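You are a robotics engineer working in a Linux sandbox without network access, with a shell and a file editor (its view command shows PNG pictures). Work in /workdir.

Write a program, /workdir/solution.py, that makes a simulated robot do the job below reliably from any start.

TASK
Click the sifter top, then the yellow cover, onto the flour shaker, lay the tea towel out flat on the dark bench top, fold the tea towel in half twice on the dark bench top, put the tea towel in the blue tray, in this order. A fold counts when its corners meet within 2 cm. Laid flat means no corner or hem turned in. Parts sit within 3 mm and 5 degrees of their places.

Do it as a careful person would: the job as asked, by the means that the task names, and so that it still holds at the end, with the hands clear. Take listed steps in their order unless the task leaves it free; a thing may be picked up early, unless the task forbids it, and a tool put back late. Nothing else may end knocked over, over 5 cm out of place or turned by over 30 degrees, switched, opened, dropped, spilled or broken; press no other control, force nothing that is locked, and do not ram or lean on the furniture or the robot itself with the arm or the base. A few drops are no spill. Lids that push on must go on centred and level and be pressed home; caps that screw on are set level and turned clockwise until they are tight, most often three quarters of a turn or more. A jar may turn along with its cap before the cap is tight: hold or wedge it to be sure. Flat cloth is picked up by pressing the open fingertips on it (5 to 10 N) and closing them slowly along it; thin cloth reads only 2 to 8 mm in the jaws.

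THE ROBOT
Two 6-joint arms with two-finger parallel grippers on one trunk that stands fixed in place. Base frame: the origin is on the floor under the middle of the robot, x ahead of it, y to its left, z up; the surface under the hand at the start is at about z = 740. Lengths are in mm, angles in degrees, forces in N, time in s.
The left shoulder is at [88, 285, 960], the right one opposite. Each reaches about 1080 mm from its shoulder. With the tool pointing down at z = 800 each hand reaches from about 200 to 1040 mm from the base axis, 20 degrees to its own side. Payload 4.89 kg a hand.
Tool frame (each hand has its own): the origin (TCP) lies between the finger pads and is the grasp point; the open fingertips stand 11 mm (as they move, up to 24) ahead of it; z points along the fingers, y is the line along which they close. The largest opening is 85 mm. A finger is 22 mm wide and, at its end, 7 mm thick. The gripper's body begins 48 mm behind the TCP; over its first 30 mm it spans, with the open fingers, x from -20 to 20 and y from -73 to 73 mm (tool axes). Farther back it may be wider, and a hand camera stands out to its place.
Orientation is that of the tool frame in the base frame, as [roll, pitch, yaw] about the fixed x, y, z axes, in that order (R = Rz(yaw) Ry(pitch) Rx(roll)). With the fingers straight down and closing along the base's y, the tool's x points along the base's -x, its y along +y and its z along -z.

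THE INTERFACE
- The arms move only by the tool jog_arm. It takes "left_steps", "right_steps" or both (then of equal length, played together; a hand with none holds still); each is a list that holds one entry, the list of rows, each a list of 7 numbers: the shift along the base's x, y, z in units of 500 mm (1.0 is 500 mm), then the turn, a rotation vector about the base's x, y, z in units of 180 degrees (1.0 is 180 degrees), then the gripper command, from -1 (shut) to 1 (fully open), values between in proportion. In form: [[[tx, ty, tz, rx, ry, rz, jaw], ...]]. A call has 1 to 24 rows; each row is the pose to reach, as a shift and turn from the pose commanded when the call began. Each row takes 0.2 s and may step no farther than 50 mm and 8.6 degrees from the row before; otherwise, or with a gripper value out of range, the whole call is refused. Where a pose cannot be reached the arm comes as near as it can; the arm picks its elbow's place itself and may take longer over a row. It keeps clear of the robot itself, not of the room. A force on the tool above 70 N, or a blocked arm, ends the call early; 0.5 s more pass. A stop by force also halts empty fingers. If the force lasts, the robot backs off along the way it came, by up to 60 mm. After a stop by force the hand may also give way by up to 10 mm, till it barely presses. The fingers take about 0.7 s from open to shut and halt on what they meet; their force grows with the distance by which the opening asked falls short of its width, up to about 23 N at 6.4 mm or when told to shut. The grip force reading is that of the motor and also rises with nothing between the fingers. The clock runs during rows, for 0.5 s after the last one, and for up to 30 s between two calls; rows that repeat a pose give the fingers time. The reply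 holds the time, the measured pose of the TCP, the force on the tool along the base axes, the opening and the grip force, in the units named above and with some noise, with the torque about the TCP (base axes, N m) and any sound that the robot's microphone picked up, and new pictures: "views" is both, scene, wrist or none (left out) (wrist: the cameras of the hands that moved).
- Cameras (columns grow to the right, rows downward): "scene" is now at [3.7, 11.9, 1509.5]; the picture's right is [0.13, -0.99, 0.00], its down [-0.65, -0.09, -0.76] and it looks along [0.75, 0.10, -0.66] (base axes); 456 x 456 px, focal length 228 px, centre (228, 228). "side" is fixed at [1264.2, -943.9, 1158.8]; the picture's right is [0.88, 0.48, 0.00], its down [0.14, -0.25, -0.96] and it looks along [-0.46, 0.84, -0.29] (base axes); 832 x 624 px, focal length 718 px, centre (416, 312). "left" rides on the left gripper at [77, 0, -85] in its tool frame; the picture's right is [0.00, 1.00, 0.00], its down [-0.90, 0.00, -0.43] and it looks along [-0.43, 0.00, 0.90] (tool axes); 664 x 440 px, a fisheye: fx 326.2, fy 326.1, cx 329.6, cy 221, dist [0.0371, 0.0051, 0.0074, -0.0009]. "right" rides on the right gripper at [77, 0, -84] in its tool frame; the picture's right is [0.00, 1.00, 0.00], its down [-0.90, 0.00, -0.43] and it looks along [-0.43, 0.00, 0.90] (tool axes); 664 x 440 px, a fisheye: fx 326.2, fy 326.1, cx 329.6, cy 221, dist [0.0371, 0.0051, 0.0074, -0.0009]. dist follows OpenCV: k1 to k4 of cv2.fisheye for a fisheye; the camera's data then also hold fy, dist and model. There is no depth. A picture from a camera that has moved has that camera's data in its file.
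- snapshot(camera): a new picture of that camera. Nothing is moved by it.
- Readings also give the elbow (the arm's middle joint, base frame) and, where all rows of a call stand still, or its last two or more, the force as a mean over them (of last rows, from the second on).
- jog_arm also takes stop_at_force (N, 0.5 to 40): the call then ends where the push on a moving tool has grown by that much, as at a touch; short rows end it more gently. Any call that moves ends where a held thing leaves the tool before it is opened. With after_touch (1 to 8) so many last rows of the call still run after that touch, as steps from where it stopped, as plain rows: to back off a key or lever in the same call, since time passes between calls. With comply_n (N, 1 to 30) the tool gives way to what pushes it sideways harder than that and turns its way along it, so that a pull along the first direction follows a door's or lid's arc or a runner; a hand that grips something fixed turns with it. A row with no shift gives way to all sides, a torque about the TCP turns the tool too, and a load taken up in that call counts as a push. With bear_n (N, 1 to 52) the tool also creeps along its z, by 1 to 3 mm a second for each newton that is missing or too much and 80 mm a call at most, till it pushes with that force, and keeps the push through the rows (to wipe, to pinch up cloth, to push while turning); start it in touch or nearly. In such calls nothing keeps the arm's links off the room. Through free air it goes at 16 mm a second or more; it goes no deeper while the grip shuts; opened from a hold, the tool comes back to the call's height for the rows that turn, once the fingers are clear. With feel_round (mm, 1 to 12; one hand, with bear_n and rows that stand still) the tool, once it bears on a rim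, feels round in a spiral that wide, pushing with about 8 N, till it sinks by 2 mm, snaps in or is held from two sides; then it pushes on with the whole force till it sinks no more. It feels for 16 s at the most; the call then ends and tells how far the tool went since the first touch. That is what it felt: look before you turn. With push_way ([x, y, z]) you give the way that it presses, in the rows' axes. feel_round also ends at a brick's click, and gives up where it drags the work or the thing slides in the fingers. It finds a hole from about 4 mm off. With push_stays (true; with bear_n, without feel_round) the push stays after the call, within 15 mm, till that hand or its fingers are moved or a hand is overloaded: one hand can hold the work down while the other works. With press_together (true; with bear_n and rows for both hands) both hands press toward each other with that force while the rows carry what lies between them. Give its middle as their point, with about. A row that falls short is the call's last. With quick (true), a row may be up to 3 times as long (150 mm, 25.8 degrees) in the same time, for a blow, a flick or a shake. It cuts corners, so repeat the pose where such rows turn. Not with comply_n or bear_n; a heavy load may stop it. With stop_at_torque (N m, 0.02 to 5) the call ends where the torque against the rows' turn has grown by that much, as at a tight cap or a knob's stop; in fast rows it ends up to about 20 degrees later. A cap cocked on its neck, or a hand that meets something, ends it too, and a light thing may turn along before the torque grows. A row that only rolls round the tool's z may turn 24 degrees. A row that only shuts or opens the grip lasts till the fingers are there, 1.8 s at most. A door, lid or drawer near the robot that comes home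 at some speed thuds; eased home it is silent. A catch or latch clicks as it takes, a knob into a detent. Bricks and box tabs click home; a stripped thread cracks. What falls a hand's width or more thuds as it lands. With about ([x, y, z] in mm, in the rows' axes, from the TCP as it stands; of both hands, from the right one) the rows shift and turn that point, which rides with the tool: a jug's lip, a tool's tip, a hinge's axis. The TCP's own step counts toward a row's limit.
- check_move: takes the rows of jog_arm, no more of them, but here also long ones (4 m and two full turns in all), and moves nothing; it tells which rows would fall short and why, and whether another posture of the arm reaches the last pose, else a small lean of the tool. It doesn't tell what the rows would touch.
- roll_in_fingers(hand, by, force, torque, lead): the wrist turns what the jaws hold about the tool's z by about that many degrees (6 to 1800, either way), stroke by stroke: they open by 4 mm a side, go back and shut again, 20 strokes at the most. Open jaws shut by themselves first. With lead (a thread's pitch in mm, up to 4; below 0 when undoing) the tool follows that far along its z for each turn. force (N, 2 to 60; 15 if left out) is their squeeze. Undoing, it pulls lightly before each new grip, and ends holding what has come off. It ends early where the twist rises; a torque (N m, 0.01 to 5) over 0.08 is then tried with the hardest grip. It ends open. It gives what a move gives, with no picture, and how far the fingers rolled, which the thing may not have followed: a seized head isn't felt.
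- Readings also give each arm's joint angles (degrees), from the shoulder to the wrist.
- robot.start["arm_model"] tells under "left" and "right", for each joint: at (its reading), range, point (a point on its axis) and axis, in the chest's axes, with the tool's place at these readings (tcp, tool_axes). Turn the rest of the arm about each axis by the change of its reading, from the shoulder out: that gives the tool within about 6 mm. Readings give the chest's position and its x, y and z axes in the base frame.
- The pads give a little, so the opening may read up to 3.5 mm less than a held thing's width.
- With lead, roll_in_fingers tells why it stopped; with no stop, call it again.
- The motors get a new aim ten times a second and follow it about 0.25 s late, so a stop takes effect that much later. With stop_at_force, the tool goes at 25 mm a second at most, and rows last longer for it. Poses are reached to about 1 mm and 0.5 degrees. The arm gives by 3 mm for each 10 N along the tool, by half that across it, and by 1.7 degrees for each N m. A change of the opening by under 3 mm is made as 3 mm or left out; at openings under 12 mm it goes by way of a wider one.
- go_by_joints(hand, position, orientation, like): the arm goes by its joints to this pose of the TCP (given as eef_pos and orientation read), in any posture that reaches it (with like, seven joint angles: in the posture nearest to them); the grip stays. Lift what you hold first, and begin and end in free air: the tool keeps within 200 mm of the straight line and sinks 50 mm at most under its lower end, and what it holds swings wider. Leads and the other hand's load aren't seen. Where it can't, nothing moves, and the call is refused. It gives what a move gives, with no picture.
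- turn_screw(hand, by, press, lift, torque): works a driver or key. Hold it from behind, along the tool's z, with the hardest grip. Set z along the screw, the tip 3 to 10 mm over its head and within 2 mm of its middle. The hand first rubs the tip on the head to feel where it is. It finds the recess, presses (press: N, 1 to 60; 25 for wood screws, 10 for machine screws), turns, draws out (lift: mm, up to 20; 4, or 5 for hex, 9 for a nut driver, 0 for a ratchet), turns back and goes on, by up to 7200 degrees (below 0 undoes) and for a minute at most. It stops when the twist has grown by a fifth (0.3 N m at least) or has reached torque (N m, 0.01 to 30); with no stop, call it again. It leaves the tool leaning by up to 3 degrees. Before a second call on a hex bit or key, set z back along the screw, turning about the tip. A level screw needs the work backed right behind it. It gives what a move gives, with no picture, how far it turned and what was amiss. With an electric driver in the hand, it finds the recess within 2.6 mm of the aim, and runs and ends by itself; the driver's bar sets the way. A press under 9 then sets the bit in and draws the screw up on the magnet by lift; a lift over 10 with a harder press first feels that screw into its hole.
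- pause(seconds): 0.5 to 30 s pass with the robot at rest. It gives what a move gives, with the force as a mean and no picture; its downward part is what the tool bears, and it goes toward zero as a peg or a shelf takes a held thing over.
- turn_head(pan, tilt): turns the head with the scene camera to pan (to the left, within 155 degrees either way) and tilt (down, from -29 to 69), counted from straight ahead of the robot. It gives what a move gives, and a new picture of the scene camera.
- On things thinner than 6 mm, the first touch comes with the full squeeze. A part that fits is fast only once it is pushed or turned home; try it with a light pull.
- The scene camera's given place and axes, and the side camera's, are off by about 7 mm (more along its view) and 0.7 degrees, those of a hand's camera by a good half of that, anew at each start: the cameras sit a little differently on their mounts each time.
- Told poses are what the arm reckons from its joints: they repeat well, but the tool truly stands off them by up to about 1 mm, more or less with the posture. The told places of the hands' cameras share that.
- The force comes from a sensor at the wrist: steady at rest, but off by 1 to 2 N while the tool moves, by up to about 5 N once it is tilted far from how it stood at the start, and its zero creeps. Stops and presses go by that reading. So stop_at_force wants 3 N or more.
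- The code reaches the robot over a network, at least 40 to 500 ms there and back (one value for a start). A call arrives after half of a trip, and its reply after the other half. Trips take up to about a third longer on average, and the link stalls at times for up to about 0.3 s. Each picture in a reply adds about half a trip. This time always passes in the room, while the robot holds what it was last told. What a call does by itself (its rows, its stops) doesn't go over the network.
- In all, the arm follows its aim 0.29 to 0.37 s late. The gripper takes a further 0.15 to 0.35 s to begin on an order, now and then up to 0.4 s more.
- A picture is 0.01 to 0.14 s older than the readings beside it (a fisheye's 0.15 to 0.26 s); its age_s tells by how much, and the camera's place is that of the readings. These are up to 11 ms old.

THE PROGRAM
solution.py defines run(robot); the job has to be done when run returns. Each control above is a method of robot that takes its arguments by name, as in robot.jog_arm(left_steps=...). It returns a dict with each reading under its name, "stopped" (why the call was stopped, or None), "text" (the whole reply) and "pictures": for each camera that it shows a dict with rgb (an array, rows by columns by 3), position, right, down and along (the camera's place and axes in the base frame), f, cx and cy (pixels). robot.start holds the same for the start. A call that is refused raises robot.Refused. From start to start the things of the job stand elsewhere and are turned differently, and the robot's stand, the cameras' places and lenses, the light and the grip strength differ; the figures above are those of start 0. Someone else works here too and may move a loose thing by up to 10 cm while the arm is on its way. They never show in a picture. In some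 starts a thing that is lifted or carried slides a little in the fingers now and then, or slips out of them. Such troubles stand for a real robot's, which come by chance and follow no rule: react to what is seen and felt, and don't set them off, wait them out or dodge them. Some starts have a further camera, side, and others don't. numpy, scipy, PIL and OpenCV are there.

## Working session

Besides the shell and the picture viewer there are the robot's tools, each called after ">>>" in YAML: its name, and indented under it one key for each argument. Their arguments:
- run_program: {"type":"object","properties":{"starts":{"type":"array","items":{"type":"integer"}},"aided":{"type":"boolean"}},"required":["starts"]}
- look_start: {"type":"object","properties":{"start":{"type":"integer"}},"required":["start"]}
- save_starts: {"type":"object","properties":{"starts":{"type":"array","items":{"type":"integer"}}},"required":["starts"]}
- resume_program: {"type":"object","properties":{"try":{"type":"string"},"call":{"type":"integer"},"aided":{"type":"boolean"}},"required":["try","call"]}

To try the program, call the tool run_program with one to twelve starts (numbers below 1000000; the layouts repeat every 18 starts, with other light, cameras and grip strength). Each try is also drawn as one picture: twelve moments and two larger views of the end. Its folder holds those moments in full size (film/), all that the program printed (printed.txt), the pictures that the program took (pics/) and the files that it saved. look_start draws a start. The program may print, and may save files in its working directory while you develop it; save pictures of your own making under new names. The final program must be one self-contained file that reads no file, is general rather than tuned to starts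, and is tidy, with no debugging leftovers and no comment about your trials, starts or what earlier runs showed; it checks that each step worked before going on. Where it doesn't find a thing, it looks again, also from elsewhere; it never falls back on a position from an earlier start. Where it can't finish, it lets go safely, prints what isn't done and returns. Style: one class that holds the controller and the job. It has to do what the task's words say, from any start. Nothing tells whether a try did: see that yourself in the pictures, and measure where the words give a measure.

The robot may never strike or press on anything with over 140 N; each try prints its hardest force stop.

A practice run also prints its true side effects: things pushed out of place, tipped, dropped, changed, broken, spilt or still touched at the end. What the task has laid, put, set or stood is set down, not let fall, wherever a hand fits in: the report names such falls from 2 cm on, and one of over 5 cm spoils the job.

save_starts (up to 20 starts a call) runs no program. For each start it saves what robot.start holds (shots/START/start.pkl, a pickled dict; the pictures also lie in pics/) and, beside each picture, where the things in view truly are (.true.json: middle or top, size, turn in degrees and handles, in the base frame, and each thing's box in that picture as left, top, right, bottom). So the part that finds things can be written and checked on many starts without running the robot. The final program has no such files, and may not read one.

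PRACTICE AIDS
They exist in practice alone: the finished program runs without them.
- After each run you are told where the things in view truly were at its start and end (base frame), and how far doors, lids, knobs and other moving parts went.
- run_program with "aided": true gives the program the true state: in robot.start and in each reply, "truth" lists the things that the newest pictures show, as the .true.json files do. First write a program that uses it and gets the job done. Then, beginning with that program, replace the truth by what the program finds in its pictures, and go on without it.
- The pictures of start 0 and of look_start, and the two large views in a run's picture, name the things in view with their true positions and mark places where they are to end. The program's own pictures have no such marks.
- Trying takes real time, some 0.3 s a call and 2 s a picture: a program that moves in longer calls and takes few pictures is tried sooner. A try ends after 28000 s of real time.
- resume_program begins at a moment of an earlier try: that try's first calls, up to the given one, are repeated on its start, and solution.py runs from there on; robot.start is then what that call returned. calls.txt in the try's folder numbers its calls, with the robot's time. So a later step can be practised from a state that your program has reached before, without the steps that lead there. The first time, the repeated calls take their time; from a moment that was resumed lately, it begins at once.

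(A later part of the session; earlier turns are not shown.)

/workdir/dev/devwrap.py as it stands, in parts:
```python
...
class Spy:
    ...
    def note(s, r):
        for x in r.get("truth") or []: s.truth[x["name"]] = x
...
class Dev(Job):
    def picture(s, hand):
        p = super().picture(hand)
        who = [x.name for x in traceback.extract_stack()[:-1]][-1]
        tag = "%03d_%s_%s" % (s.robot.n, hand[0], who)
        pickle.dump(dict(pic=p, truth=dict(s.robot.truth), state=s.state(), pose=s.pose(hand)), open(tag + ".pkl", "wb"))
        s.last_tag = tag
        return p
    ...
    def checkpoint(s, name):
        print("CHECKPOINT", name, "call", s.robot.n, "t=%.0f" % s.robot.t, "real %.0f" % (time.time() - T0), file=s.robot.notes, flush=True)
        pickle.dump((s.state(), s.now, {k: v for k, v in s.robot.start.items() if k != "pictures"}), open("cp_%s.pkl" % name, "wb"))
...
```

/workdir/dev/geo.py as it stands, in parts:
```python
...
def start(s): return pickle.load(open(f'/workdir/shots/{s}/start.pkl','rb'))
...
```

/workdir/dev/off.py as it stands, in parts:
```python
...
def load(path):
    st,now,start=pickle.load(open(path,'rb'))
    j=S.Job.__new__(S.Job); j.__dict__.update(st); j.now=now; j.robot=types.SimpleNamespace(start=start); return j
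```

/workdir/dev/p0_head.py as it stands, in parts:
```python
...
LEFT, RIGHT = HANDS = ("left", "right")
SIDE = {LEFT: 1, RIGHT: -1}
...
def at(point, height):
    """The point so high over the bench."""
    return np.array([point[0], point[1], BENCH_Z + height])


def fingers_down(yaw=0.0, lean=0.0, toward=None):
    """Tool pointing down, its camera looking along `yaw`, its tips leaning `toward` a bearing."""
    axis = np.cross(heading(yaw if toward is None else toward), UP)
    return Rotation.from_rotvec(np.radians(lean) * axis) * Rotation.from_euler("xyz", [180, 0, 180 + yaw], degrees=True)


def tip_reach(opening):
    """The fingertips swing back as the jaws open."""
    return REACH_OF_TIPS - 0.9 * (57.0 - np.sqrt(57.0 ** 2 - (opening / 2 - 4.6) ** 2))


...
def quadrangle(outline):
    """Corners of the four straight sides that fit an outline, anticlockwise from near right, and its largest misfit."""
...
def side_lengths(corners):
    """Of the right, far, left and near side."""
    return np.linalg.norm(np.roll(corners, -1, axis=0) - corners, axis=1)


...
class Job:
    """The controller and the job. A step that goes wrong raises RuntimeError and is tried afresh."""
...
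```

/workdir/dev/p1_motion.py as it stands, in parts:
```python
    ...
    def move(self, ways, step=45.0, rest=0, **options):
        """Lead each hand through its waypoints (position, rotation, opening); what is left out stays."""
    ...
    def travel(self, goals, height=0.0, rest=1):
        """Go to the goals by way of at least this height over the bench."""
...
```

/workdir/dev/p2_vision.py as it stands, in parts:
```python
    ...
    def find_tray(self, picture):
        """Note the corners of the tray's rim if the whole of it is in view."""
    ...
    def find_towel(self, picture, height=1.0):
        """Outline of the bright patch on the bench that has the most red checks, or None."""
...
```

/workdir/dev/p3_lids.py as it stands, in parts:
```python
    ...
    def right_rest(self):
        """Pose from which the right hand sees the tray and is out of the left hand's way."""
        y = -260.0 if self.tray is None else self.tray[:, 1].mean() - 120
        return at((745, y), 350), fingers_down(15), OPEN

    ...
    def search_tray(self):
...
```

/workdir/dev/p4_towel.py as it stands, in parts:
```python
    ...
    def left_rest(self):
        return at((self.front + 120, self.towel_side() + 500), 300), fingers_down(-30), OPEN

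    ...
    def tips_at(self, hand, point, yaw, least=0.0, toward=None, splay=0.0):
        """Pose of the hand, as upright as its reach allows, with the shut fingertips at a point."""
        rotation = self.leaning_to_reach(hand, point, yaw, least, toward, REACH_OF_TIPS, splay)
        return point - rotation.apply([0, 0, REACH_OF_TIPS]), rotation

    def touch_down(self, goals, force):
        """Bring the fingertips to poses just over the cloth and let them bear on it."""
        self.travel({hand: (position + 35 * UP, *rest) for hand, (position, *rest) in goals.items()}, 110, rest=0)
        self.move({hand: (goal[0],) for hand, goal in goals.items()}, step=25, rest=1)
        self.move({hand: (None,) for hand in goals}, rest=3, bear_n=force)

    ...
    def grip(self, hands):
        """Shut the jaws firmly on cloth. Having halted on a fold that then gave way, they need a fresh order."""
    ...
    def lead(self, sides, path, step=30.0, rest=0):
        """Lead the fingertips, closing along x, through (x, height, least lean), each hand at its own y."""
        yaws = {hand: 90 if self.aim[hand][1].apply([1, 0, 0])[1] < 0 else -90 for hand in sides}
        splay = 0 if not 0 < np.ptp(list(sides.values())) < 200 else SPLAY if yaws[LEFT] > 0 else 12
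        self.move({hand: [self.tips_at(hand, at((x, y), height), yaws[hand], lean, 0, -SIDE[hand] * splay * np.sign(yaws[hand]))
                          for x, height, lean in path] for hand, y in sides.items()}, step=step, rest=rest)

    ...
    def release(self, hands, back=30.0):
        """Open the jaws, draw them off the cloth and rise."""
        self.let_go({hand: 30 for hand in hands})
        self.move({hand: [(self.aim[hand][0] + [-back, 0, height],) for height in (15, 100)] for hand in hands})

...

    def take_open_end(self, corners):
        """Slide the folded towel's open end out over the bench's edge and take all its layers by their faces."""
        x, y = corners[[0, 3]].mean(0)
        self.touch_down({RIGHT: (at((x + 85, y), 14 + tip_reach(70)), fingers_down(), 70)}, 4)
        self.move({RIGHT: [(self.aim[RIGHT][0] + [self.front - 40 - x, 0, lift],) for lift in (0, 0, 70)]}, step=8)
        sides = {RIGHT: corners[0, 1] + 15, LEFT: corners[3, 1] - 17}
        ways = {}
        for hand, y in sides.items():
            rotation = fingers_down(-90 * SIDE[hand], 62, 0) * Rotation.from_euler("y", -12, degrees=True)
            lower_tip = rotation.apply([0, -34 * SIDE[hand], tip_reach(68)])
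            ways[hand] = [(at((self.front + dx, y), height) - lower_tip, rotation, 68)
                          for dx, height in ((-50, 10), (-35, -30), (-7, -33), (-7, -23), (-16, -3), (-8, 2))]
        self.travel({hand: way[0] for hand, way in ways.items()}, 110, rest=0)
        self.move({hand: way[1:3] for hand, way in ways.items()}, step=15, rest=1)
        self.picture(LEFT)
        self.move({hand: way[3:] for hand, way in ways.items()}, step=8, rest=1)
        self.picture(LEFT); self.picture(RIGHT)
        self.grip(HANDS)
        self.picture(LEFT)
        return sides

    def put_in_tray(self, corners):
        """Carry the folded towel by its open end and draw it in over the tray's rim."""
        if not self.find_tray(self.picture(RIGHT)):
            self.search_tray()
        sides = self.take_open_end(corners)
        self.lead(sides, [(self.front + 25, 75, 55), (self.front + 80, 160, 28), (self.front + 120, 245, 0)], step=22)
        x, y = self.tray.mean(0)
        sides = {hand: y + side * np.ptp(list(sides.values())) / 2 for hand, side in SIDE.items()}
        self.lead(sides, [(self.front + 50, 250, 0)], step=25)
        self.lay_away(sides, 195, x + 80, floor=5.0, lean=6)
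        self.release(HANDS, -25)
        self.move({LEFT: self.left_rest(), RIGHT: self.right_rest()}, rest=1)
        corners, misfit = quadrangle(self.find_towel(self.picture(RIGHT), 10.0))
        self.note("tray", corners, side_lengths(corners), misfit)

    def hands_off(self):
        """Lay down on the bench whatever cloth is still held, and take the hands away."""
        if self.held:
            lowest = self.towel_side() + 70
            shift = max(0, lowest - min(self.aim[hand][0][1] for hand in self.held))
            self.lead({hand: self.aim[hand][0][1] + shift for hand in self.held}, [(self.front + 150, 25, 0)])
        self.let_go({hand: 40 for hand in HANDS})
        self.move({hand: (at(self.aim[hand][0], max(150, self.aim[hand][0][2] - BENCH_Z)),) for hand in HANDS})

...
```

```bash
cd /workdir/dev; cat p2_vision.py p3_lids.py devwrap.py r2.py r5.py r4.py mk.sh v2.sh view.sh
```

```text
    # ---------------------------------------------------------------- seeing

    def picture(self, hand):
        """A picture of the hand's camera, corrected for its mount, with a mask of what the fingers leave clear."""
        picture = remounted(self.robot.snapshot(camera=hand)["pictures"][hand], self.mount_error[hand])
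        clear = clear_of_fingers(picture, *self.pose(hand), self.opening(hand), hand in self.held)
        return dict(picture, hand=hand, clear=clear)

    def against_wood(self, picture, box, height=0.0, step=1.0):
        """Plan view in log ratios to the bench's own colour, as red, green, blue and where it is in view."""
        colours, seen = plan_view(picture, (600, 1100, -380, 680), step=6.0)
        colours = colours[seen]
        warmth, redness = colours[:, 0] - colours[:, 2], colours[:, 0] - colours[:, 1]
        brown = colours[(warmth > 0.02) & (warmth < 0.5) & (redness > 0.04) & (redness < 0.35)]
        if len(brown) < 50:
            raise RuntimeError("the bench is not in view")
        wood = np.median(brown[brown[:, 1] <= np.percentile(brown[:, 1], 70)], axis=0)
        colours, seen = plan_view(picture, box, height, step)
        return (*np.moveaxis(colours - wood, -1, 0), seen)

    def grain_matches(self, first, second, size=56, slack=20):
        """Pixels in two pictures that show the same patches of wood grain."""
        middle = (first["position"] + second["position"]) / 2
        box = (600, 980, middle[1] - 300, middle[1] + 300)
        grain, usable = [], True
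        for picture in (first, second):
            red, green, blue, seen = self.against_wood(picture, box)
            usable = usable & seen & (np.abs(green) < 0.45) & (np.abs(red - blue) < 0.22)
            colours = np.dstack([red, green, blue])
            grain.append(cv2.GaussianBlur(colours, (0, 0), 1.5) - cv2.GaussianBlur(colours, (0, 0), 6))
        pairs = []
        for i, j in itertools.product(*(range(slack, n - size - slack, size // 2) for n in usable.shape)):
            if not usable[i - 4:i + size + 4, j - 4:j + size + 4].all():
                continue
            fit = cv2.matchTemplate(grain[1][i - slack:i + size + slack, j - slack:j + size + slack],
                                    grain[0][i:i + size, j:j + size], cv2.TM_CCOEFF_NORMED)
            u, v = np.unravel_index(fit.argmax(), fit.shape)
            if fit[u, v] > 0.5 and 0 < min(u, v) and max(u, v) < 2 * slack:
                fine = [(a - c) / (2 * (a - 2 * b + c)) for a, b, c in (fit[u - 1:u + 2, v], fit[u, v - 1:v + 2])]
                point = at((box[0] + i + size / 2, box[2] + j + size / 2), 0)
                pairs.append((point, point + [u + fine[0] - slack, v + fine[1] - slack, 0]))
        pairs = np.reshape(pairs, (-1, 2, 3))
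        return to_pixels(first, pairs[:, 0]), to_pixels(second, pairs[:, 1])

    def calibrate(self, pictures):
        """Find how the hand cameras sit on their mounts, so that the wood grain agrees between the pictures."""
        links = [(a, b, *self.grain_matches(a, b)) for a, b in itertools.combinations(pictures, 2)]

        def misfit(errors):
            error = dict(zip(HANDS, errors.reshape(2, 6)))
            gaps = [to_plane(remounted(a, error[a["hand"]]), in_a, BENCH_Z)
                    - to_plane(remounted(b, error[b["hand"]]), in_b, BENCH_Z) for a, b, in_a, in_b in links if len(in_a)]
            return np.concatenate([gap[:, :2].ravel() for gap in gaps] + [0.05 * errors])

        errors = least_squares(misfit, np.zeros(12), loss="soft_l1").x
        errors = least_squares(misfit, errors, loss="cauchy", f_scale=0.7).x
        self.mount_error = dict(zip(HANDS, errors.reshape(2, 6)))
        return [remounted(picture, self.mount_error[picture["hand"]]) for picture in pictures]

    def find_bench(self, picture):
        """The front edge and the left end are where the brown of the wood ends."""
        box = (540, 900, 150, 900)
        red, _, blue, seen = self.against_wood(picture, box)
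        warmth = np.where(seen, np.clip(red - blue, -0.3, 0.1), np.nan)

        def steepest_rise(profile):
            rise = np.nan_to_num(np.convolve(profile, np.r_[np.ones(6), -np.ones(6)], "valid"))
            return int(rise.argmax()) + 5.5

        self.front = box[0] + steepest_rise(np.ma.masked_invalid(warmth[:140, :400]).mean(1).filled(np.nan))
        self.left_end = box[3] - 1 - steepest_rise(np.ma.masked_invalid(warmth[80:, :400:-1]).mean(0).filled(np.nan))

    def find_tray(self, picture):
        """Note the corners of the tray's rim if the whole of it is in view."""
        box = (self.front - 40, self.front + 520, picture["position"][1] - 380, picture["position"][1] + 380)
        red, _, blue, seen = self.against_wood(picture, box, TRAY_HEIGHT, 2.0)
        on_bench = np.arange(len(red))[:, None] * 2.0 > 40
        mask = cv2.morphologyEx((seen & on_bench & (blue - red > 0.45)).astype(np.uint8), cv2.MORPH_OPEN, disc(2))
        for outline in outlines(mask)[:1]:
            rectangle = cv2.minAreaRect(outline * 2.0)
            if 215 < min(rectangle[1]) < 260 and 280 < max(rectangle[1]) < 325:
                self.tray = cv2.boxPoints(rectangle).astype(float) + [box[0], box[2]]
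                return True
        return False

    def height_of(self, name):
        return SEATED_TOP[self.lids_on[-1]] if name == "shaker" and self.lids_on else PARTS[name]["height"]

    def face_of(self, name):
        """The part whose top face shows from above."""
        return self.lids_on[-1] if name == "shaker" and self.lids_on else name

    def spot_part(self, name, pictures):
        """Rough place of a part: a disc of its colour on which the pictures agree at its height."""
        step, face = 2.0, self.face_of(name)
        box = (self.front, self.front + 500, self.tray[:, 1].max(), self.left_end)
        x, y = np.meshgrid(np.arange(box[0], box[1], step), np.arange(box[2], box[3], step), indexing="ij")
        total, views, darkest = 0.0, 0, np.inf
        for picture in pictures:
            red, green, blue, seen = self.against_wood(picture, box, self.height_of(name), step)
            if face == "cover":
                alike = (green > 0.35) & (green - blue > 0.1) & (red - green < 0.1)
            else:
                alike = ((blue - red > 0.21) | (green > 0.55)) & (blue - red < 0.54) & (red - green < -0.08)
            in_view = disc_mean(seen, 20 / step) > 0.9
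            share = (disc_mean(alike, 26 / step) - 2 * (disc_mean(alike, 60 / step) - 0.42).clip(0)
                     - 10 * disc_mean(red - green > 0.25, 22 / step) - 0.15 * (y > self.left_end - 70))
            total, views = total + in_view * share, views + in_view
            darkest = np.minimum(darkest, np.where(in_view, disc_mean(green, 14 / step), np.inf))
        score = total / np.maximum(views, 1) - 0.1 * (views < len(pictures))
        score[(darkest > 0.12) == (face == "shaker")] -= 0.3
        for other, place in self.places.items():
            if other != name:
                score[np.hypot(x - place[0], y - place[1]) < 45] = 0
        best = cv2.GaussianBlur(score.astype(np.float32), (0, 0), 2).argmax()
        return at((x.flat[best], y.flat[best]), 0) if score.flat[best] > 0.6 else None

    def fit_rim(self, picture, face, near, height, slack=12.0):
        """Exact middle of a part's top face close to a place, or None if its edge does not show there."""
        angles = np.radians(np.arange(0, 360, 5))
        ring = np.c_[np.cos(angles), np.sin(angles), np.zeros_like(angles)]
        grey = np.log(picture["rgb"][..., :2].mean(-1, dtype=np.float32) + 5)
        centre = at(near, height)
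        for span, step in ((slack, 1.0), (1.2, 0.2)):
            ticks = np.arange(-span, span + step / 2, step)
            centres = centre + np.array([(dx, dy, 0) for dx in ticks for dy in ticks])
            contrast = 0
            for radius, weight in PARTS[face]["edge"]:
                pixels = to_pixels(picture, centres[:, None] + radius * ring).astype(np.float32)
                contrast = contrast + weight * cv2.remap(grey, pixels[..., 0], pixels[..., 1], cv2.INTER_CUBIC)
            best = np.tanh(contrast / (0.5 if face == "cover" else 0.2)).mean(1).argmax()
            centre, support = centres[best], (contrast[best] > 0.015).mean()
        return at(centre, 0) if support > 0.72 else None

    def find_towel(self, picture, height=1.0):
        """Outline of the bright patch on the bench that has the most red checks, or None."""
        step = 1.5
        box = (self.front + 2, self.front + 600, self.tray[:, 1].min() - 60, self.left_end - 8)
        red, green, blue, seen = self.against_wood(picture, box, height, step)
        cloth = seen & (np.maximum(red, 0.8 * blue) > 0.36) & (blue - red < 0.5)
        cloth = cv2.morphologyEx(cloth.astype(np.uint8), cv2.MORPH_CLOSE, disc(3))
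        count, patches = cv2.connectedComponents(cv2.morphologyEx(cloth, cv2.MORPH_OPEN, disc(1)))
        checks = np.bincount(patches[(red - green > 0.3) & (patches > 0)], minlength=count)
        if checks.max() < 30:
            return None
        return outlines(patches == checks.argmax())[0].astype(float) * step + [box[0], box[2]]

    # ---------------------------------------------------------------- the bench and the shaker

    def right_rest(self):
        """Pose from which the right hand sees the tray and is out of the left hand's way."""
        y = -260.0 if self.tray is None else self.tray[:, 1].mean() - 120
        return at((745, y), 350), fingers_down(15), OPEN

    def survey(self):
        """Calibrate the hand cameras and find the bench, the tray and the three parts."""
        pictures = []
        self.move({LEFT: (at((720, 430), 370), fingers_down(), OPEN),
                   RIGHT: (at((730, -40), 270), fingers_down(75), OPEN)}, rest=1)
        pictures += [self.picture(hand) for hand in HANDS]
        self.move({LEFT: (at((780, 330), 260), fingers_down(-80)), RIGHT: self.right_rest()}, rest=1)
        pictures += [self.picture(hand) for hand in HANDS]
        self.move({LEFT: (at((780, 290), 380), fingers_down())}, rest=1)
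        pictures = self.calibrate(pictures + [self.picture(LEFT)])
        self.find_bench(pictures[0])
        if not self.find_tray(pictures[3]):
            self.search_tray()
        for name in ("cover", "shaker", "sifter"):
            self.note_place(name, self.spot_part(name, pictures[0::4]))

    def search_tray(self):
        position, rotation, jaw = self.right_rest()
        for shift in ((0, 0, 0), (40, 90, 20), (-50, 60, 50), (40, -90, 20), (-50, -60, 50), (80, 0, 30)):
            goal = position + shift
            self.travel({RIGHT: (goal, self.leaning_to_reach(RIGHT, goal, 15), jaw)}, 150)
            if self.find_tray(self.picture(RIGHT)):
                return
        raise RuntimeError("the tray is not to be seen")

    def note_place(self, name, place):
        if place is None:
            self.places.pop(name, None)
        else:
            self.places[name] = place

    def search_parts(self, attempt):
        """Look over the bench afresh, from other places each time."""
        x = (740, 800, 700)[attempt % 3]
        pictures = []
        for y in (self.left_end - 250, self.left_end - (430, 400, 600)[attempt % 3]):
            self.travel({LEFT: (at((x, y), 340), self.leaning_to_reach(LEFT, at((x, y), 340), 0))}, 180)
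            pictures.append(self.picture(LEFT))
        loose = [name for name in ("cover", "shaker", "sifter") if name not in self.lids_on and name != self.carried()]
        self.places = {}
        for name in loose:
            self.note_place(name, self.spot_part(name, pictures))

    def carried(self):
        return self.in_hand if LEFT in self.held else None

    def locate(self, name, yaw=0.0):
        """Exact place of a part, seen from close above it."""
        for attempt in range(4):
            if name in self.places:
                over = at(self.places[name] + 45 * heading(yaw), self.height_of(name) / 4 + 150)
                self.travel({LEFT: (over, self.leaning_to_reach(LEFT, over, yaw))}, 155)
                picture = self.picture(LEFT)
                place = self.fit_rim(picture, self.face_of(name), self.places[name], self.height_of(name), 15.0)
                if place is not None:
                    self.places[name] = place
                    return place
            self.search_parts(attempt)
        raise RuntimeError(f"the {name} is not to be seen")

    def choose_grip(self, stations, opening, ignore):
        """Yaw and lean of the left hand that suit all the TCP stations: in reach and clear of the other parts."""
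        best, least = None, np.inf
        for lean in (0, 8, -8, 16, -16, 22, -22, 28, -28):
            for yaw in range(-120, 121, 15):
                rotation = fingers_down(yaw, lean)
                gap = min(self.clearance(station, rotation, opening, ignore) for station in stations)
                cost = abs(lean) + 0.03 * abs(yaw) + 3 * max(0, 18 - gap)
                if cost < least and all(self.reaches(LEFT, station + lift * UP, rotation)
                                        for station in stations for lift in (0, 70)):
                    best, least = (yaw, lean), cost
        if best is None:
            raise RuntimeError("no grip is in reach")
        return best

    def take_part(self, name, tip_height, goal):
        """Grip a part in a way that suits its goal too; gives the TCP's offset from its foot, and the hand's yaw."""
        width = 2 * PARTS["sifter" if name == "shaker" else name]["radius"]
        wide = width + 18
        for _ in range(4):
            place = self.locate(name)
            yaw, lean = self.choose_grip([foot + (tip_height + tip_reach(width)) * UP for foot in (place, goal)],
                                         wide, (name,))
            rotation = fingers_down(yaw, lean)
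            offset = (tip_height + 11 * np.sin(np.radians(abs(lean)))) * UP - rotation.apply([0, 0, tip_reach(width)])
            self.travel({LEFT: (place + offset + 75 * UP, rotation, wide)}, 155)
            place = self.fit_rim(self.picture(LEFT), self.face_of(name), place, self.height_of(name), 6.0)
            if place is None:
                continue
            self.places[name] = place
            if not self.move({LEFT: [(place + offset + 45 * UP,), (place + offset,)]}, step=15, rest=1, stop_at_force=8):
                continue
            self.set_jaws({LEFT: [0]})
            if abs(self.opening(LEFT) - width + 1.5) < 3.5:
                self.held[LEFT], self.in_hand = width - 8, name
                del self.places[name]
                return self.pose(LEFT)[0] - place, yaw
            self.let_go({LEFT: wide})
        raise RuntimeError(f"the {name} could not be gripped")

    def set_down(self, foot, offset):
        """Lower the part in the left hand until the bench bears it, and leave it there."""
        self.move({LEFT: (foot + offset - 12 * UP,)}, step=6, stop_at_force=4)
        self.places[self.in_hand] = foot
        self.let_go({LEFT: 78})
        self.move({LEFT: (self.aim[LEFT][0] + 50 * UP,)})

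    def press(self, force, **options):
        self.move({LEFT: (None,)}, rest=2, bear_n=force, push_way=[0, 0, -1], **options)

    def seat_lid(self, name, offset, yaw):
        """Push the lid in the hand onto the shaker; True if it has snapped on or sits deep enough to let go."""
        rotation, seat, snaps = self.aim[LEFT][1], SEATED_TOP[name] - PARTS[name]["height"], self.snaps
        for _ in range(3):
            self.move({LEFT: (at(self.aim[LEFT][0], max(self.aim[LEFT][0][2] - BENCH_Z, 155)),)})
            foot = self.locate("shaker", yaw) + offset
            self.move({LEFT: (foot + (self.height_of("shaker") + 25) * UP, rotation)}, step=30, rest=1)
            if self.move({LEFT: (foot + (seat - 6) * UP,)}, step=5, stop_at_force=5):
                continue
            self.press(17)
            if self.snaps == snaps and self.pose(LEFT)[0][2] > foot[2] + seat + 3:
                self.press(17, feel_round=6)
            return self.snaps > snaps or self.pose(LEFT)[0][2] < foot[2] + seat + 3
        return False

    def press_home(self, name, force):
        """Press on the middle of the lid with shut fingertips."""
        rotation = self.aim[LEFT][1]
        top = at(self.places["shaker"], SEATED_TOP[name] + 3) - rotation.apply([0, 0, REACH_OF_TIPS])
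        self.move({LEFT: (top + 30 * UP,)})
        self.set_jaws({LEFT: [0]})
        self.move({LEFT: (top - 10 * UP,)}, step=5, stop_at_force=5)
        self.press(force)
        self.move({LEFT: (top + 35 * UP, rotation)})

    def click_on(self, name):
        """Carry a lid to the shaker and press it on until it is heard to snap."""
        if "shaker" not in self.places:
            self.locate("shaker")
        offset, yaw = self.take_part(name, 3.0, self.places["shaker"] + (SEATED_TOP[name] - PARTS[name]["height"]) * UP)
        source, rotation, snaps = self.pose(LEFT)[0] - offset, self.aim[LEFT][1], self.snaps
        if not self.seat_lid(name, offset, yaw):
            self.travel({LEFT: (source + offset + 20 * UP, rotation)}, 155)
            self.set_down(source, offset)
            raise RuntimeError(f"the {name} did not go onto the shaker")
        self.let_go({LEFT: 78})
        for force in (30, 45):
            self.press_home(name, force)
            if self.snaps > snaps:
                self.lids_on.append(name)
                return
        raise RuntimeError(f"the {name} did not snap on")

    def shift_shaker(self, goal):
        """Move the capped shaker just clear of the bench, round the left of the towel, without turning it."""
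        offset, _ = self.take_part("shaker", 76.0, goal)
        start = self.pose(LEFT)[0] - offset
        bend = at(min(start, goal, key=lambda foot: foot[1]), 0) + [0, min(120, abs(goal[1] - start[1])), 0]
        self.move({LEFT: [(foot + offset + 6 * UP,) for foot in (start, bend, goal)]}, step=30, rest=1)
        self.set_down(goal, offset)

    def clear_bench(self):
        """Stand the shaker aside if it is where the towel needs room."""
        place = self.locate("shaker")
        if place[0] < 830 or place[1] < self.towel_side() + 570:
            if self.shaker_home is None:
                self.shaker_home = place
            self.shift_shaker(at((self.front + 350, self.left_end - 125), 0))


import pickle, time, traceback, sys
np.set_printoptions(precision=1, suppress=True, linewidth=200)
T0 = time.time()
STARTS = {552:0,527:1,537:2,553:3,331:4,575:5,529:6,523:7,307:8,522:9,633:10,534:11,639:12,618:13,334:14,492:15,461:16,623:17}
class Spy:
    def __init__(s, robot):
        s.robot = robot; s.start = robot.start; s.Refused = robot.Refused; s.n = 0; s.truth = {}; s.t = robot.start.get("t", 0)
        s.note(robot.start); s.log = open("log.txt", "w"); s.notes = open("notes.txt", "w")
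    def note(s, r):
        for x in r.get("truth") or []: s.truth[x["name"]] = x
    def __getattr__(s, name):
        f = getattr(s.robot, name)
        def call(**kw):
            r = f(**kw); s.n += 1; s.note(r); s.t = r.get("t", s.t)
            fr = [x.name for x in traceback.extract_stack()[:-1] if x.filename.endswith("solution.py") and x.name not in ("run", "play", "move", "call", "work")]
            if name != "snapshot":
                extra = [l for l in r["text"].split("\n") if not l.startswith(("left_", "right_", "t:", "chest", "head", "left joints", "right joints", "stops so", "hardest"))]
                print(s.n, "t=%.1f" % s.t, ">".join(fr[-3:]), {k: v for k, v in kw.items() if "steps" not in k}, *[f"| {h[0]} {r[h+'_eef_pos']} F{r[h+'_wrist_force']} w{r[h+'_gripper_width']} g{r[h+'_grasp_force']}" for h in HANDS if h + "_steps" in kw], extra or "", file=s.log, flush=True)
            else: print(s.n, "snapshot", kw, ">".join(fr[-3:]), file=s.log, flush=True)
            return r
        return call
class Dev(Job):
    def picture(s, hand):
        p = super().picture(hand)
        who = [x.name for x in traceback.extract_stack()[:-1]][-1]
        tag = "%03d_%s_%s" % (s.robot.n, hand[0], who)
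        pickle.dump(dict(pic=p, truth=dict(s.robot.truth), state=s.state(), pose=s.pose(hand)), open(tag + ".pkl", "wb"))
        s.last_tag = tag
        return p
    def state(s): return {k: v for k, v in s.__dict__.items() if k not in ("robot", "now")}
    def checkpoint(s, name):
        print("CHECKPOINT", name, "call", s.robot.n, "t=%.0f" % s.robot.t, "real %.0f" % (time.time() - T0), file=s.robot.notes, flush=True)
        pickle.dump((s.state(), s.now, {k: v for k, v in s.robot.start.items() if k != "pictures"}), open("cp_%s.pkl" % name, "wb"))
    def restore(s, path):
        st, now, start = pickle.load(open(path, "rb")); s.__dict__.update(st); s.now = now; s.robot.start = start
def make(robot):
    spy = Spy(robot)
    if "arm_model" not in spy.start: spy.start = dict(spy.start, arm_model=None)
    j = Dev(spy); j.var = STARTS.get(int(robot.start["left_eef_pos"][0]), -1)
    return j
LIMIT = [1e9]; VERBOSE = [False]
def _note(s, tag, *vals):
    t = s.robot.truth.get("tea towel")
    txt = ""
    if t and tag in ("look", "tray", "laid", "bared", "trail"):
        c = np.array(t["own_corners"])
        txt = "| open %.2f top %d" % (t["lies_open"], t["top_z"] - 740)
        if t["lies_open"] > 0.66: txt += " sides %s" % np.linalg.norm(c - np.roll(c, -1, 0), axis=1).astype(int)
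        elif tag in ("look", "tray"): txt += " gaps %s" % sorted(int(np.linalg.norm(a - b)) for a, b in itertools.combinations(c, 2))
    if tag in ("look", "tray"): vals = [v for v in vals if np.ndim(v) < 2]
    print("%s #%d t%.0f" % (tag, s.robot.n, s.robot.t), *[str(np.round(v).astype(int).tolist()).replace(" ", "") if not isinstance(v, str) else v for v in vals], txt, file=s.robot.notes, flush=True)
    if tag == "look" and s.robot.t > LIMIT[0] and vals[0] == "None": raise TimeoutError("limit")
Dev.note = _note
def _shot(s, tag, cam="side"):
    if cam not in s.cams: return
    r = s.robot.snapshot(camera=cam)
    t = s.robot.truth.get("tea towel")
    if t and VERBOSE[0]: print("  ", tag, np.array(t["own_corners"]).astype(int).tolist(), file=s.robot.notes, flush=True)
    cv2.imwrite("s%03d_%s.jpg" % (s.robot.n, tag), r["pictures"][cam]["rgb"][:, :, ::-1])
Dev.shot = _shot
Dev.cams = ("side",)
def resume(j, robot, path, held=()):
    now = robot.start
    j.restore(path); j.now = now
    j.aim = {h: j.pose(h) for h in HANDS}
    j.jaw = {h: (0 if h in held else j.opening(h)) for h in HANDS}
    j.held = {h: 0.6 for h in held}
def run(robot):
    j = make(robot)
    LIMIT[0] = 400
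    try:
        j.survey()
        for n in ("sifter", "cover"):
            for _ in range(3):
                try: j.click_on(n); break
                except RuntimeError as e: j.note(str(e))
        j.clear_bench()
        j.checkpoint("lids")
        j.do_towel()
        j.checkpoint("end")
    except TimeoutError: pass
    except Exception:
        print(traceback.format_exc()[-400:], file=j.robot.notes, flush=True)
def look(j, h=3.5):
    picture, outline = j.look_at_towel(h); corners, misfit = quadrangle(outline)
    j.note("look", str(times_folded(corners, misfit)), side_lengths(corners), misfit); return corners
def run(robot):
    j = make(robot); VERBOSE[0] = True
    try:
        resume(j, robot, "/workdir/runs/023_start0/cp_f2.pkl")
        j.put_in_tray(look(j, 10))
    except Exception:
        print(traceback.format_exc()[-400:], file=j.robot.notes, flush=True)
def look(j, h=3.5):
    picture, outline = j.look_at_towel(h); corners, misfit = quadrangle(outline)
    j.note("look", str(times_folded(corners, misfit)), side_lengths(corners), misfit); return corners
def fold2(self, corners):
        near, far = corners[[0, 3]].mean(0), corners[1:3].mean(0)
        middle, yaw, span = (near + far) / 2, bearing(far - near), np.linalg.norm(far - near) - 24
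        goals = {}
        for hand, side in SIDE.items():
            rotation = fingers_down(yaw, -side * SPLAY)
            goals[hand] = (at(middle, 12) + side * span / 2 * heading(yaw) - rotation.apply([0, 0, tip_reach(48)]), rotation, 48)
        self.pinch(goals)
        span = np.linalg.norm((self.tips(LEFT) - self.tips(RIGHT))[:2])
        stages = [(110, yaw)] + [(235, turn) for turn in np.linspace(yaw, 90, 9)]
        self.move({hand: [self.tips_at(hand, at(middle, height) + side * span / 2 * heading(turn), turn, splay=-side * SPLAY)
                          for height, turn in stages] for hand, side in SIDE.items()}, step=25)
        sides = {hand: self.towel_side() + 120 + side * span / 2 for hand, side in SIDE.items()}
        self.lay_away(sides, 205, self.front + 240, lean=15)
        self.checkpoint("held")
        return sides
def run(robot):
    j = make(robot)
    try:
        resume(j, robot, "/workdir/runs/017_start0/cp_f1.pkl")
        sides = fold2(j, look(j))
        poses = dict(j.aim)
        j.let_go({h: 36 for h in HANDS})
        j.shot("open")
        j.move({h: (j.aim[h][0] + 70 * UP,) for h in HANDS}, step=20, rest=3)
        j.shot("up"); j.picture(RIGHT)
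        look(j, 6)
        j.shot("clear")
        j.checkpoint("f2")
        j.travel({h: (p + [4, 0, 45], r, 48) for h, (p, r) in poses.items()}, 110)
        j.move({h: (p + [4, 0, -2],) for h, (p, r) in poses.items()}, step=20, rest=1)
        j.shot("around"); j.picture(RIGHT)
        j.set_jaws({h: [0] for h in HANDS})
        j.note("pinch", *[(j.opening(h) * 10, j.now[h + "_grasp_force"]) for h in HANDS])
        j.held = {h: 0.6 for h in HANDS}
        j.lead(sides, [(j.front + 215, 90, 0), (j.front + 130, 245, 0)], step=25)
        x, y = j.tray.mean(0); mid = np.mean(list(sides.values()))
        sides = {h: v - mid + y for h, v in sides.items()}
        j.lay_away(sides, 205, x + 85, floor=5.0)
        j.release(HANDS, -25)
        j.move({LEFT: j.left_rest(), RIGHT: j.right_rest()}, rest=1)
        corners, misfit = quadrangle(j.find_towel(j.picture(RIGHT), 10.0))
        j.note("tray", corners, side_lengths(corners), misfit)
    except Exception:
        print(traceback.format_exc()[-400:], file=j.robot.notes, flush=True)
#!/bin/bash
cd /workdir/dev; cat "$@" > /workdir/solution.py; python3 -m py_compile /workdir/solution.py && echo ok
#!/bin/bash
# v2.sh RUN_startS : side shots on top, raw hand pictures in the middle, plan of the last picture
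cd /workdir/dev; python3 - "$@" <<'P'
import sys,glob,pickle,cv2,numpy as np
from pv import tile
d='/workdir/runs/'+sys.argv[1]
ims=[cv2.resize(cv2.imread(f)[90:540,100:700],(500,375),interpolation=cv2.INTER_AREA) for f in sorted(glob.glob(d+'/s*.jpg'))]
ps=sorted(glob.glob(d+'/0*_[rl]_[prt]*.pkl'))
ims+=[cv2.resize(pickle.load(open(f,'rb'))['pic']['rgb'][130:,125:538,::-1],(500,375)) for f in ps[1:-1]]
c=pickle.load(open(ps[-1],'rb'))['state']['tray'].mean(0).astype(int)
ims.append(cv2.resize(tile(ps[-1],(c[0]-165,c[0]+165,c[1]-220,c[1]+220),0.88,z=750),(500,375)))
n=3 if len(ims)<=6 else 4
while len(ims)%n: ims.append(ims[0]*0)
cv2.imwrite('/workdir/tmp/a.png',np.vstack([np.hstack(ims[i:i+n]) for i in range(0,len(ims),n)]))
P
cat ../runs/$1/notes.txt
#!/bin/bash
# view.sh 'shots glob' box 'pkl glob'...
cd /workdir/dev; python3 sh.py 5 ${CROP:-100,680,60,540} 0.68 "$1"; box=$2; shift; shift; python3 pv.py ${COLS:-2} ${RES:-0.8} $box "$@"; python3 - <<'P'
import cv2,numpy as np
a=cv2.imread('/workdir/tmp/a.png'); b=cv2.imread('/workdir/tmp/b.png'); w=max(a.shape[1],b.shape[1])
cv2.imwrite('/workdir/tmp/a.png',np.vstack([np.pad(x,((0,0),(0,w-x.shape[1]),(0,0))) for x in (b,a)]))
P
```

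```bash
cd /workdir; ls; ls runs | tail -20; ls runs/033_start0; tail -40 runs/033_start0/printed.txt; cat dev/nn.py dev/pv.py dev/sh.py dev/raw.py dev/cz.py
```

```text
__pycache__
dev
pics
runs
shots
solution.py
start0
tmp
017_start6
017_start7
017_start8
017_start9
018_start0
019_start0
020_start0
021_start0
022_start0
023_start0
024_start0
025_start0
026_start0
027_start0
028_start0
029_start0
030_start0
031_start0
032_start0
033_start0
003_l_look_at_towel.pkl
004_r_put_in_tray.pkl
011_l_take_open_end.pkl
013_l_take_open_end.pkl
014_r_take_open_end.pkl
016_l_take_open_end.pkl
027_r_put_in_tray.pkl
calls.txt
film
film.png
log.txt
notes.txt
pics
printed.txt
s021_hang.jpg
s023_away.jpg
solution.py
import sys,glob,re
run=sys.argv[1]
for d in sorted(glob.glob(f'/workdir/runs/{run}_*'),key=lambda d:int(d.split('start')[1])):
    out=[]
    for l in open(d+'/notes.txt').read().splitlines():
        if l.startswith('CHECKPOINT'):
            w=l.split()
            if w[1]=='end': out.append('END '+w[4]+' r'+w[6])
            continue
        m=re.match(r'(.*?) #(\d+) t(\d+) ?(.*)',l)
        if not m: out.append(l.strip()[:90]); continue
        tag,n,t,rest=m.groups(); op=re.search(r'open ([\d.]+)',rest); val=rest.split('|')[0].strip()
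        if tag=='pinch': continue
        if tag=='trail': out.append(f'T#{n}:{val}')
        elif tag=='laid': out.append(f'laid#{n}:{val}')
        elif tag=='hem': out.append('hem'+val.replace(' ',','))
        elif tag in('look','tray'):
            full=op and (float(op.group(1))>0.9 or not val.startswith('None') or (out and out[-1].startswith(('L0','L1'))))
            k='L'+val.split()[0].replace('None','') if tag=='look' else 'TRAY'
            out.append(f'{k}#{n}'+(f'({op.group(1)[1:] if op.group(1)<"1" else "1"}' if op else '(')+(' '+' '.join(val.split()[1 if tag=='look' else 0:])+re.sub(r'.*top (\d+)',r' h\1',rest).replace(', ',',').replace('sides ','').replace('gaps ','g') if full else '')+')')
        else: out.append('!'+tag[:46]+'#'+n)
    print(d.split('start')[1]+':',' '.join(out))
import sys,glob,pickle,cv2,numpy as np
sys.path.insert(0,'/workdir/dev')
from geo import ortho
def tile(f,box,res=1.0,z=742,mark=True):
    d=pickle.load(open(f,'rb')); p=d['pic']
    im=ortho(p,*box,z,res)[:,:,::-1].copy()
    t=d['truth'].get('tea towel')
    if t and mark:
        for k,c in enumerate(t["own_corners"]): cv2.circle(im,(int((box[3]-c[1])/res),int((box[1]-c[0])/res)),2,(0,200,0) if k%2==0 else (255,0,0),-1)
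    cv2.putText(im,f.split('/')[-2][4:]+' '+f.split('/')[-1][:-4],(3,14),0,0.45,(0,255,255),1)
    return im
def sheet(ims,cols,out='/workdir/tmp/a.png'):
    while len(ims)%cols: ims.append(ims[0]*0)
    cv2.imwrite(out,np.vstack([np.hstack(ims[i:i+cols]) for i in range(0,len(ims),cols)]))
if __name__=='__main__':
    cols=int(sys.argv[1]); res=float(sys.argv[2]); box=[int(x) for x in sys.argv[3].split(',')]
    fs=[f for a in sys.argv[4:] for f in sorted(glob.glob('/workdir/runs/'+a+'.pkl'))]
    sheet([tile(f,box,res) for f in fs],cols)
import sys,glob,cv2,numpy as np
cols=int(sys.argv[1]); x0,x1,y0,y1=[int(v) for v in sys.argv[2].split(',')]; sc=float(sys.argv[3])
fs=[f for a in sys.argv[4:] for f in sorted(glob.glob('/workdir/runs/'+a+'*.jpg'))]
ims=[]
for f in fs:
    im=cv2.resize(cv2.imread(f)[y0:y1,x0:x1],None,fx=sc,fy=sc,interpolation=cv2.INTER_AREA); cv2.putText(im,f.split('/')[-2][4:]+' '+f.split('/')[-1][:-4],(3,14),0,0.45,(0,255,255),1); ims.append(im)
while len(ims)%cols: ims.append(ims[0]*0)
cv2.imwrite('/workdir/tmp/b.png',np.vstack([np.hstack(ims[i:i+cols]) for i in range(0,len(ims),cols)]))
import sys,glob,pickle,cv2,numpy as np
cols=int(sys.argv[1]); x0,x1,y0,y1=[int(v) for v in sys.argv[2].split(',')]; sc=float(sys.argv[3])
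fs=[f for a in sys.argv[4:] for f in sorted(glob.glob('/workdir/runs/'+a+'.pkl'))]
ims=[]
for f in fs:
    im=cv2.resize(pickle.load(open(f,'rb'))['pic']['rgb'][y0:y1,x0:x1,::-1],None,fx=sc,fy=sc,interpolation=cv2.INTER_CUBIC); cv2.putText(im,f.split('/')[-2][4:]+' '+f.split('/')[-1][:-4],(3,14),0,0.45,(0,255,255),1); ims.append(im)
while len(ims)%cols: ims.append(ims[0]*0)
cv2.imwrite('/workdir/tmp/a.png',np.vstack([np.hstack(ims[i:i+cols]) for i in range(0,len(ims),cols)]))
import sys,glob,pickle,cv2,numpy as np
sys.path.insert(0,'/workdir/dev')
from geo import ortho
from pv import sheet
ims=[]
for a in sys.argv[1:]:
    f=sorted(glob.glob('/workdir/runs/'+a+'.pkl'))[0]; d=pickle.load(open(f,'rb')); C=np.array(d['truth']['tea towel']['own_corners'])
    C=C[np.argsort(np.arctan2(*(C-C.mean(0))[:,1::-1].T))]
    for c in C:
        box=(c[0]-50,c[0]+50,c[1]-50,c[1]+50); im=ortho(d['pic'],*box,742,0.5)[:200,:200,::-1].copy()
        cv2.circle(im,(100,100),2,(0,255,0),-1); cv2.putText(im,f.split('/')[-2][9:]+' '+f.split('/')[-1][:3]+' z%d'%(c[2]-740),(3,14),0,0.45,(0,255,255),1); ims.append(im)
sheet(ims,8)
```

```bash
cd /workdir/dev; cat ../runs/033_start0/log.txt | cut -c1-250; cat ../runs/033_start0/notes.txt; cat reach1.py; python3 - <<'P'
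import re
s=open('p4_towel.py').read()
a=s.index('    def take_open_end'); b=s.index('    def hands_off')
new='''    def take_open_end(self, corners):
        """Slide the folded towel's open end out over the bench's edge and take all its layers by their faces."""
        spots = {RIGHT: corners[0] + [0, 15], LEFT: corners[3] - [0, 17]}
        self.touch_down({hand: (*self.tips_at(hand, at(spot + [62, 0], 12), -90 * SIDE[hand], splay=12), 0)
                         for hand, spot in spots.items()}, 6)
        self.move({hand: [(self.aim[hand][0] + [self.front - 36 - spot[0], 0, lift],) for lift in (0, 0, 70)]
                   for hand, spot in spots.items()}, step=18)
        ways = {}
        for hand, (_, y) in spots.items():
            rotation = fingers_down(-90 * SIDE[hand], 62, 0) * Rotation.from_euler("y", -12, degrees=True)
            lower_tip = rotation.apply([0, -34 * SIDE[hand], tip_reach(68)])
            ways[hand] = [(at((self.front + dx, y), height) - lower_tip, rotation, 68)
                          for dx, height in ((-50, 10), (-35, -30), (-7, -33), (-7, -23), (-16, -3), (-8, 2))]
        self.travel({hand: way[0] for hand, way in ways.items()}, 110, rest=0)
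        self.shot("slid")
        self.move({hand: way[1:3] for hand, way in ways.items()}, step=15, rest=1)
        self.picture(LEFT)
        self.move({hand: way[3:] for hand, way in ways.items()}, step=8, rest=1)
        self.picture(LEFT); self.picture(RIGHT)
        self.grip(HANDS)
        self.picture(LEFT)
        return {hand: spot[1] for hand, spot in spots.items()}

    def put_in_tray(self, corners):
        """Carry the folded towel by its open end and lay it down in the tray."""
        if not self.find_tray(self.picture(RIGHT)):
            self.search_tray()
        sides = self.take_open_end(corners)
        self.lead(sides, [(self.front + 25, 75, 55), (self.front + 80, 160, 35), (self.front + 150, 255, 20)], step=22)
        x, y = self.tray.mean(0)
        sides = {hand: y + side * np.ptp(list(sides.values())) / 2 for hand, side in SIDE.items()}
        self.lead(sides, [(x + 60, 260, 20), (x + 120, 255, 20)], step=25, rest=4)
        self.shot("hang")
        self.checkpoint("over")
        self.lead(sides, [(x + 115, 200, 25), (x - 35, 50, 32), (x - 70, 20, 32)], step=22)
        self.shot("down")
        self.release(HANDS)
        self.move({LEFT: self.left_rest(), RIGHT: self.right_rest()}, rest=1)
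        corners, misfit = quadrangle(self.find_towel(self.picture(RIGHT), 10.0))
        self.note("tray", corners, side_lengths(corners), misfit)

'''
open('p4_towel.py','w').write(s[:a]+new+s[b:])
P
./mk.sh p0_head.py p1_motion.py p2_vision.py p3_lids.py p4_towel.py devwrap.py r5.py
```

```text
1 t=326.0 look>look_at_towel {} | r [745.5, -366.8, 1089.8] F[-0.2, 0.3, -0.5] w85.1 g0.1 
2 t=327.5 look>look_at_towel>travel {} | l [767.7, 180.5, 1139.7] F[-0.4, -0.4, -0.6] w85.1 g0.1 
3 snapshot {'camera': 'left'} look_at_towel>picture>picture
4 snapshot {'camera': 'right'} put_in_tray>picture>picture
5 t=331.2 take_open_end>touch_down>travel {} | r [709.2, 57.4, 805.5] F[0.5, -0.4, -0.5] w70.4 g0.1 
6 t=332.4 put_in_tray>take_open_end>touch_down {} | r [709.6, 56.9, 770.0] F[0.6, -0.4, -0.1] w70.4 g0.1 
7 t=333.9 put_in_tray>take_open_end>touch_down {'bear_n': 4} | r [709.4, 57.1, 762.8] F[0.3, -0.2, -0.4] w70.4 g0.1 
8 t=338.8 put_in_tray>take_open_end {} | r [622.9, 56.5, 833.3] F[0.1, 0.1, -1.0] w70.4 g0.0 
9 t=342.9 put_in_tray>take_open_end>travel {} | l [528.7, 123.8, 788.4] F[-0.1, -1.0, 4.8] w68.1 g0.0 | r [529.0, -11.3, 788.2] F[2.1, -0.2, -1.1] w67.2 g0.1 
10 t=344.8 put_in_tray>take_open_end {} | l [571.9, 123.1, 744.8] F[-0.4, -1.4, 4.7] w68.1 g0.0 | r [572.0, -10.9, 745.2] F[1.5, 0.0, -1.4] w67.2 g0.1 
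11 snapshot {'camera': 'left'} take_open_end>picture>picture
12 t=347.2 put_in_tray>take_open_end {} | l [571.1, 123.5, 780.2] F[-0.5, -1.1, 4.4] w68.3 g0.1 | r [571.2, -11.2, 779.4] F[1.5, -0.3, -1.1] w67.2 g0.0 
13 snapshot {'camera': 'left'} take_open_end>picture>picture
14 snapshot {'camera': 'right'} take_open_end>picture>picture
15 t=349.4 take_open_end>grip>set_jaws {} | l [570.8, 123.5, 780.3] F[0.1, -1.6, 4.1] w1.6 g22.5 | r [571.2, -11.7, 779.1] F[1.7, -0.4, -0.9] w1.6 g22.6 
16 snapshot {'camera': 'left'} take_open_end>picture>picture
17 t=353.1 put_in_tray>lead {} | l [697.5, 125.3, 1008.3] F[-1.4, -1.6, -0.5] w1.6 g23.3 | r [697.0, -12.8, 1008.4] F[-0.1, 0.5, -1.0] w1.6 g22.7 
18 t=356.4 put_in_tray>lead {} | l [627.2, -179.0, 1012.7] F[-1.1, -1.3, -0.6] w1.6 g22.3 | r [627.2, -317.5, 1013.2] F[0.1, 1.2, -0.3] w1.6 g22.4 
19 t=357.2 put_in_tray>lay_away>hang {} | l [627.0, -178.7, 1013.0] F[-0.6, -1.1, -0.2] w1.6 g22.8 | r [627.2, -317.6, 1013.1] F[0.1, 0.9, -0.1] w1.6 g23.3 
20 t=359.5 lay_away>hang>lead {} | l [547.5, -178.5, 992.9] F[-0.9, -1.6, -0.5] w1.6 g22.9 | r [547.3, -317.9, 993.5] F[0.2, 0.8, -0.8] w1.6 g22.6 
21 snapshot {'camera': 'side'} lay_away>hang>_shot
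22 t=364.2 put_in_tray>lay_away>lead {} | l [854.1, -179.1, 780.2] F[-1.1, -1.0, 1.3] w1.6 g23.1 | r [859.2, -316.0, 780.9] F[-0.2, 0.1, -0.3] w1.6 g22.4 
23 snapshot {'camera': 'side'} put_in_tray>lay_away>_shot
24 t=365.9 release>let_go>set_jaws {} | l [854.0, -179.1, 779.9] F[-0.8, -1.5, 1.1] w29.7 g0.0 | r [859.0, -316.1, 780.2] F[-0.2, 0.2, -0.2] w29.7 g0.0 
25 t=366.8 put_in_tray>release {} | l [871.3, -178.1, 790.1] F[-0.2, -1.4, 1.1] w29.7 g0.0 | r [884.0, -316.4, 794.9] F[0.1, 0.8, -1.1] w29.7 g0.1 ['left hand out of reach, approached as far as the arm can: row 1 (row 1: joint 3 at its end (1 is at t
26 t=371.1 put_in_tray {} | l [697.4, 429.4, 1040.6] F[-0.6, -0.8, -0.1] w84.9 g0.0 | r [744.4, -368.1, 1090.3] F[0.6, -0.2, -0.6] w85.1 g0.0 
27 snapshot {'camera': 'right'} put_in_tray>picture>picture
look #3 t328 2 [218,153,219,160] 4 | open 0.26 top 17 gaps [7, 7, 8, 11, 11, 13]
pinch #15 t349 [16,22] [16,23] 
   hang [[610, 31, 741], [603, 13, 741], [537, -391, 828], [547, -179, 983]]
   away [[588, 7, 741], [581, -13, 741], [724, -356, 778], [857, -179, 770]]
tray #27 t371 [659,412,277,841] 297 | open 0.41 top 58 gaps [22, 242, 339, 344, 374, 391]
import sys,pickle,numpy as np
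sys.path.insert(0,'/workdir')
import solution as S
from solution import *
class R: pass
r=R(); r.start=pickle.load(open('/workdir/shots/0/start.pkl','rb'))
j=Job(r); j.left_end=700; j.front=575
print(j.model['left']['range'], j.model['left']['at'])
for hand,ys in ((RIGHT,(-60,0,60,120,200,280)),(LEFT,(-40,20,80,140,200,280,400,500,600))):
  for head in (-45,-20,0,20,45):
    out=[]
    for y in ys:
        res=[]
        for cam in (90,-90):
            ok=[lean for lean in range(40,121,10) if j.joints_for(hand, at((570,y),0)-fingers_down(head+cam,lean,head).apply([0,0,24]), fingers_down(head+cam,lean,head)) is not None]
            res.append(''.join(str(l//10%10) if l in ok else '.' for l in range(40,121,10)))
        out.append(f'{y}:'+'/'.join(res))
    print(hand,head,' '.join(out))
ok
```

```bash
cd /workdir/dev; sed -i 's/at(spot + \[62, 0\], 12)/at(spot + [62, 0], 9)/' p4_towel.py; ./mk.sh p0_head.py p1_motion.py p2_vision.py p3_lids.py p4_towel.py devwrap.py r5.py; python3 - <<'P'
import sys,pickle,numpy as np
sys.path.insert(0,'/workdir')
from solution import *
class R: pass
r=R(); r.start=pickle.load(open('/workdir/shots/0/start.pkl','rb'))
j=Job(r); j.left_end=700; j.front=575
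for x,h,l in [(840,260,20),(900,255,20),(940,255,20),(895,200,25),(745,50,32),(710,20,32)]:
    out=[]
    for hand,y in ((LEFT,-183),(RIGHT,-307)):
        try:
            p,rot=j.tips_at(hand,at((x,y),h),-90*SIDE[hand],l,0,12)
            out.append(np.degrees(np.arctan2(rot.apply([0,0,1])[0],-rot.apply([0,0,1])[2])).round())
        except RuntimeError as e: out.append(None)
    print(x,h,l,out)
P
```

```text
ok
840 260 20 [np.float64(24.0), np.float64(20.0)]
900 255 20 [np.float64(40.0), np.float64(20.0)]
940 255 20 [np.float64(52.0), np.float64(20.0)]
895 200 25 [np.float64(33.0), np.float64(25.0)]
745 50 32 [np.float64(32.0), np.float64(32.0)]
710 20 32 [np.float64(32.0), np.float64(32.0)]
```

>>> resume_program:
  try: "023_start0"
  call: 165
  aided: true

```text
start 0: the program ran to its end; ended at 366 s after 26 calls; force stops 0; side effects: none; picture: runs/034_start0/film.png
truly, at the start (base frame, mm): flour shaker middle [653.0, 537.0, 784.0], turned -114.0 degrees; sifter top middle [682.0, 343.0, 751.0], turned 150.0 degrees; shaker cover middle [765.0, 599.0, 747.0], turned 11.0 degrees; tea towel middle [860.0, 106.0, 760.0], its own corners [[804.0, 229.0, 741.0], [800.0, 120.0, 741.0], [970.0, 1.0, 741.0], [823.0, 46.0, 773.0]], 20% lying open; dark bench top top [885.0, 100.0, 740.0], turned -90.0 degrees; linen tray top [780.0, -245.0, 744.0], turned -90.0 degrees; blue tray middle [780.0, -245.0, 755.0], turned -90.0 degrees
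truly, at the end (base frame, mm): flour shaker middle [926.0, 571.0, 784.0], turned -115.0 degrees; sifter top middle [926.0, 571.0, 831.0], turned 147.0 degrees; shaker cover middle [926.0, 571.0, 841.0], turned 12.0 degrees; tea towel middle [780.0, -246.0, 747.0], its own corners [[679.0, -174.0, 745.0], [672.0, -178.0, 747.0], [670.0, -171.0, 749.0], [682.0, -168.0, 750.0]], 27% lying open; dark bench top top [885.0, 100.0, 740.0], turned -90.0 degrees; linen tray top [780.0, -245.0, 744.0], turned -90.0 degrees; blue tray middle [780.0, -245.0, 755.0], turned -90.0 degrees
```

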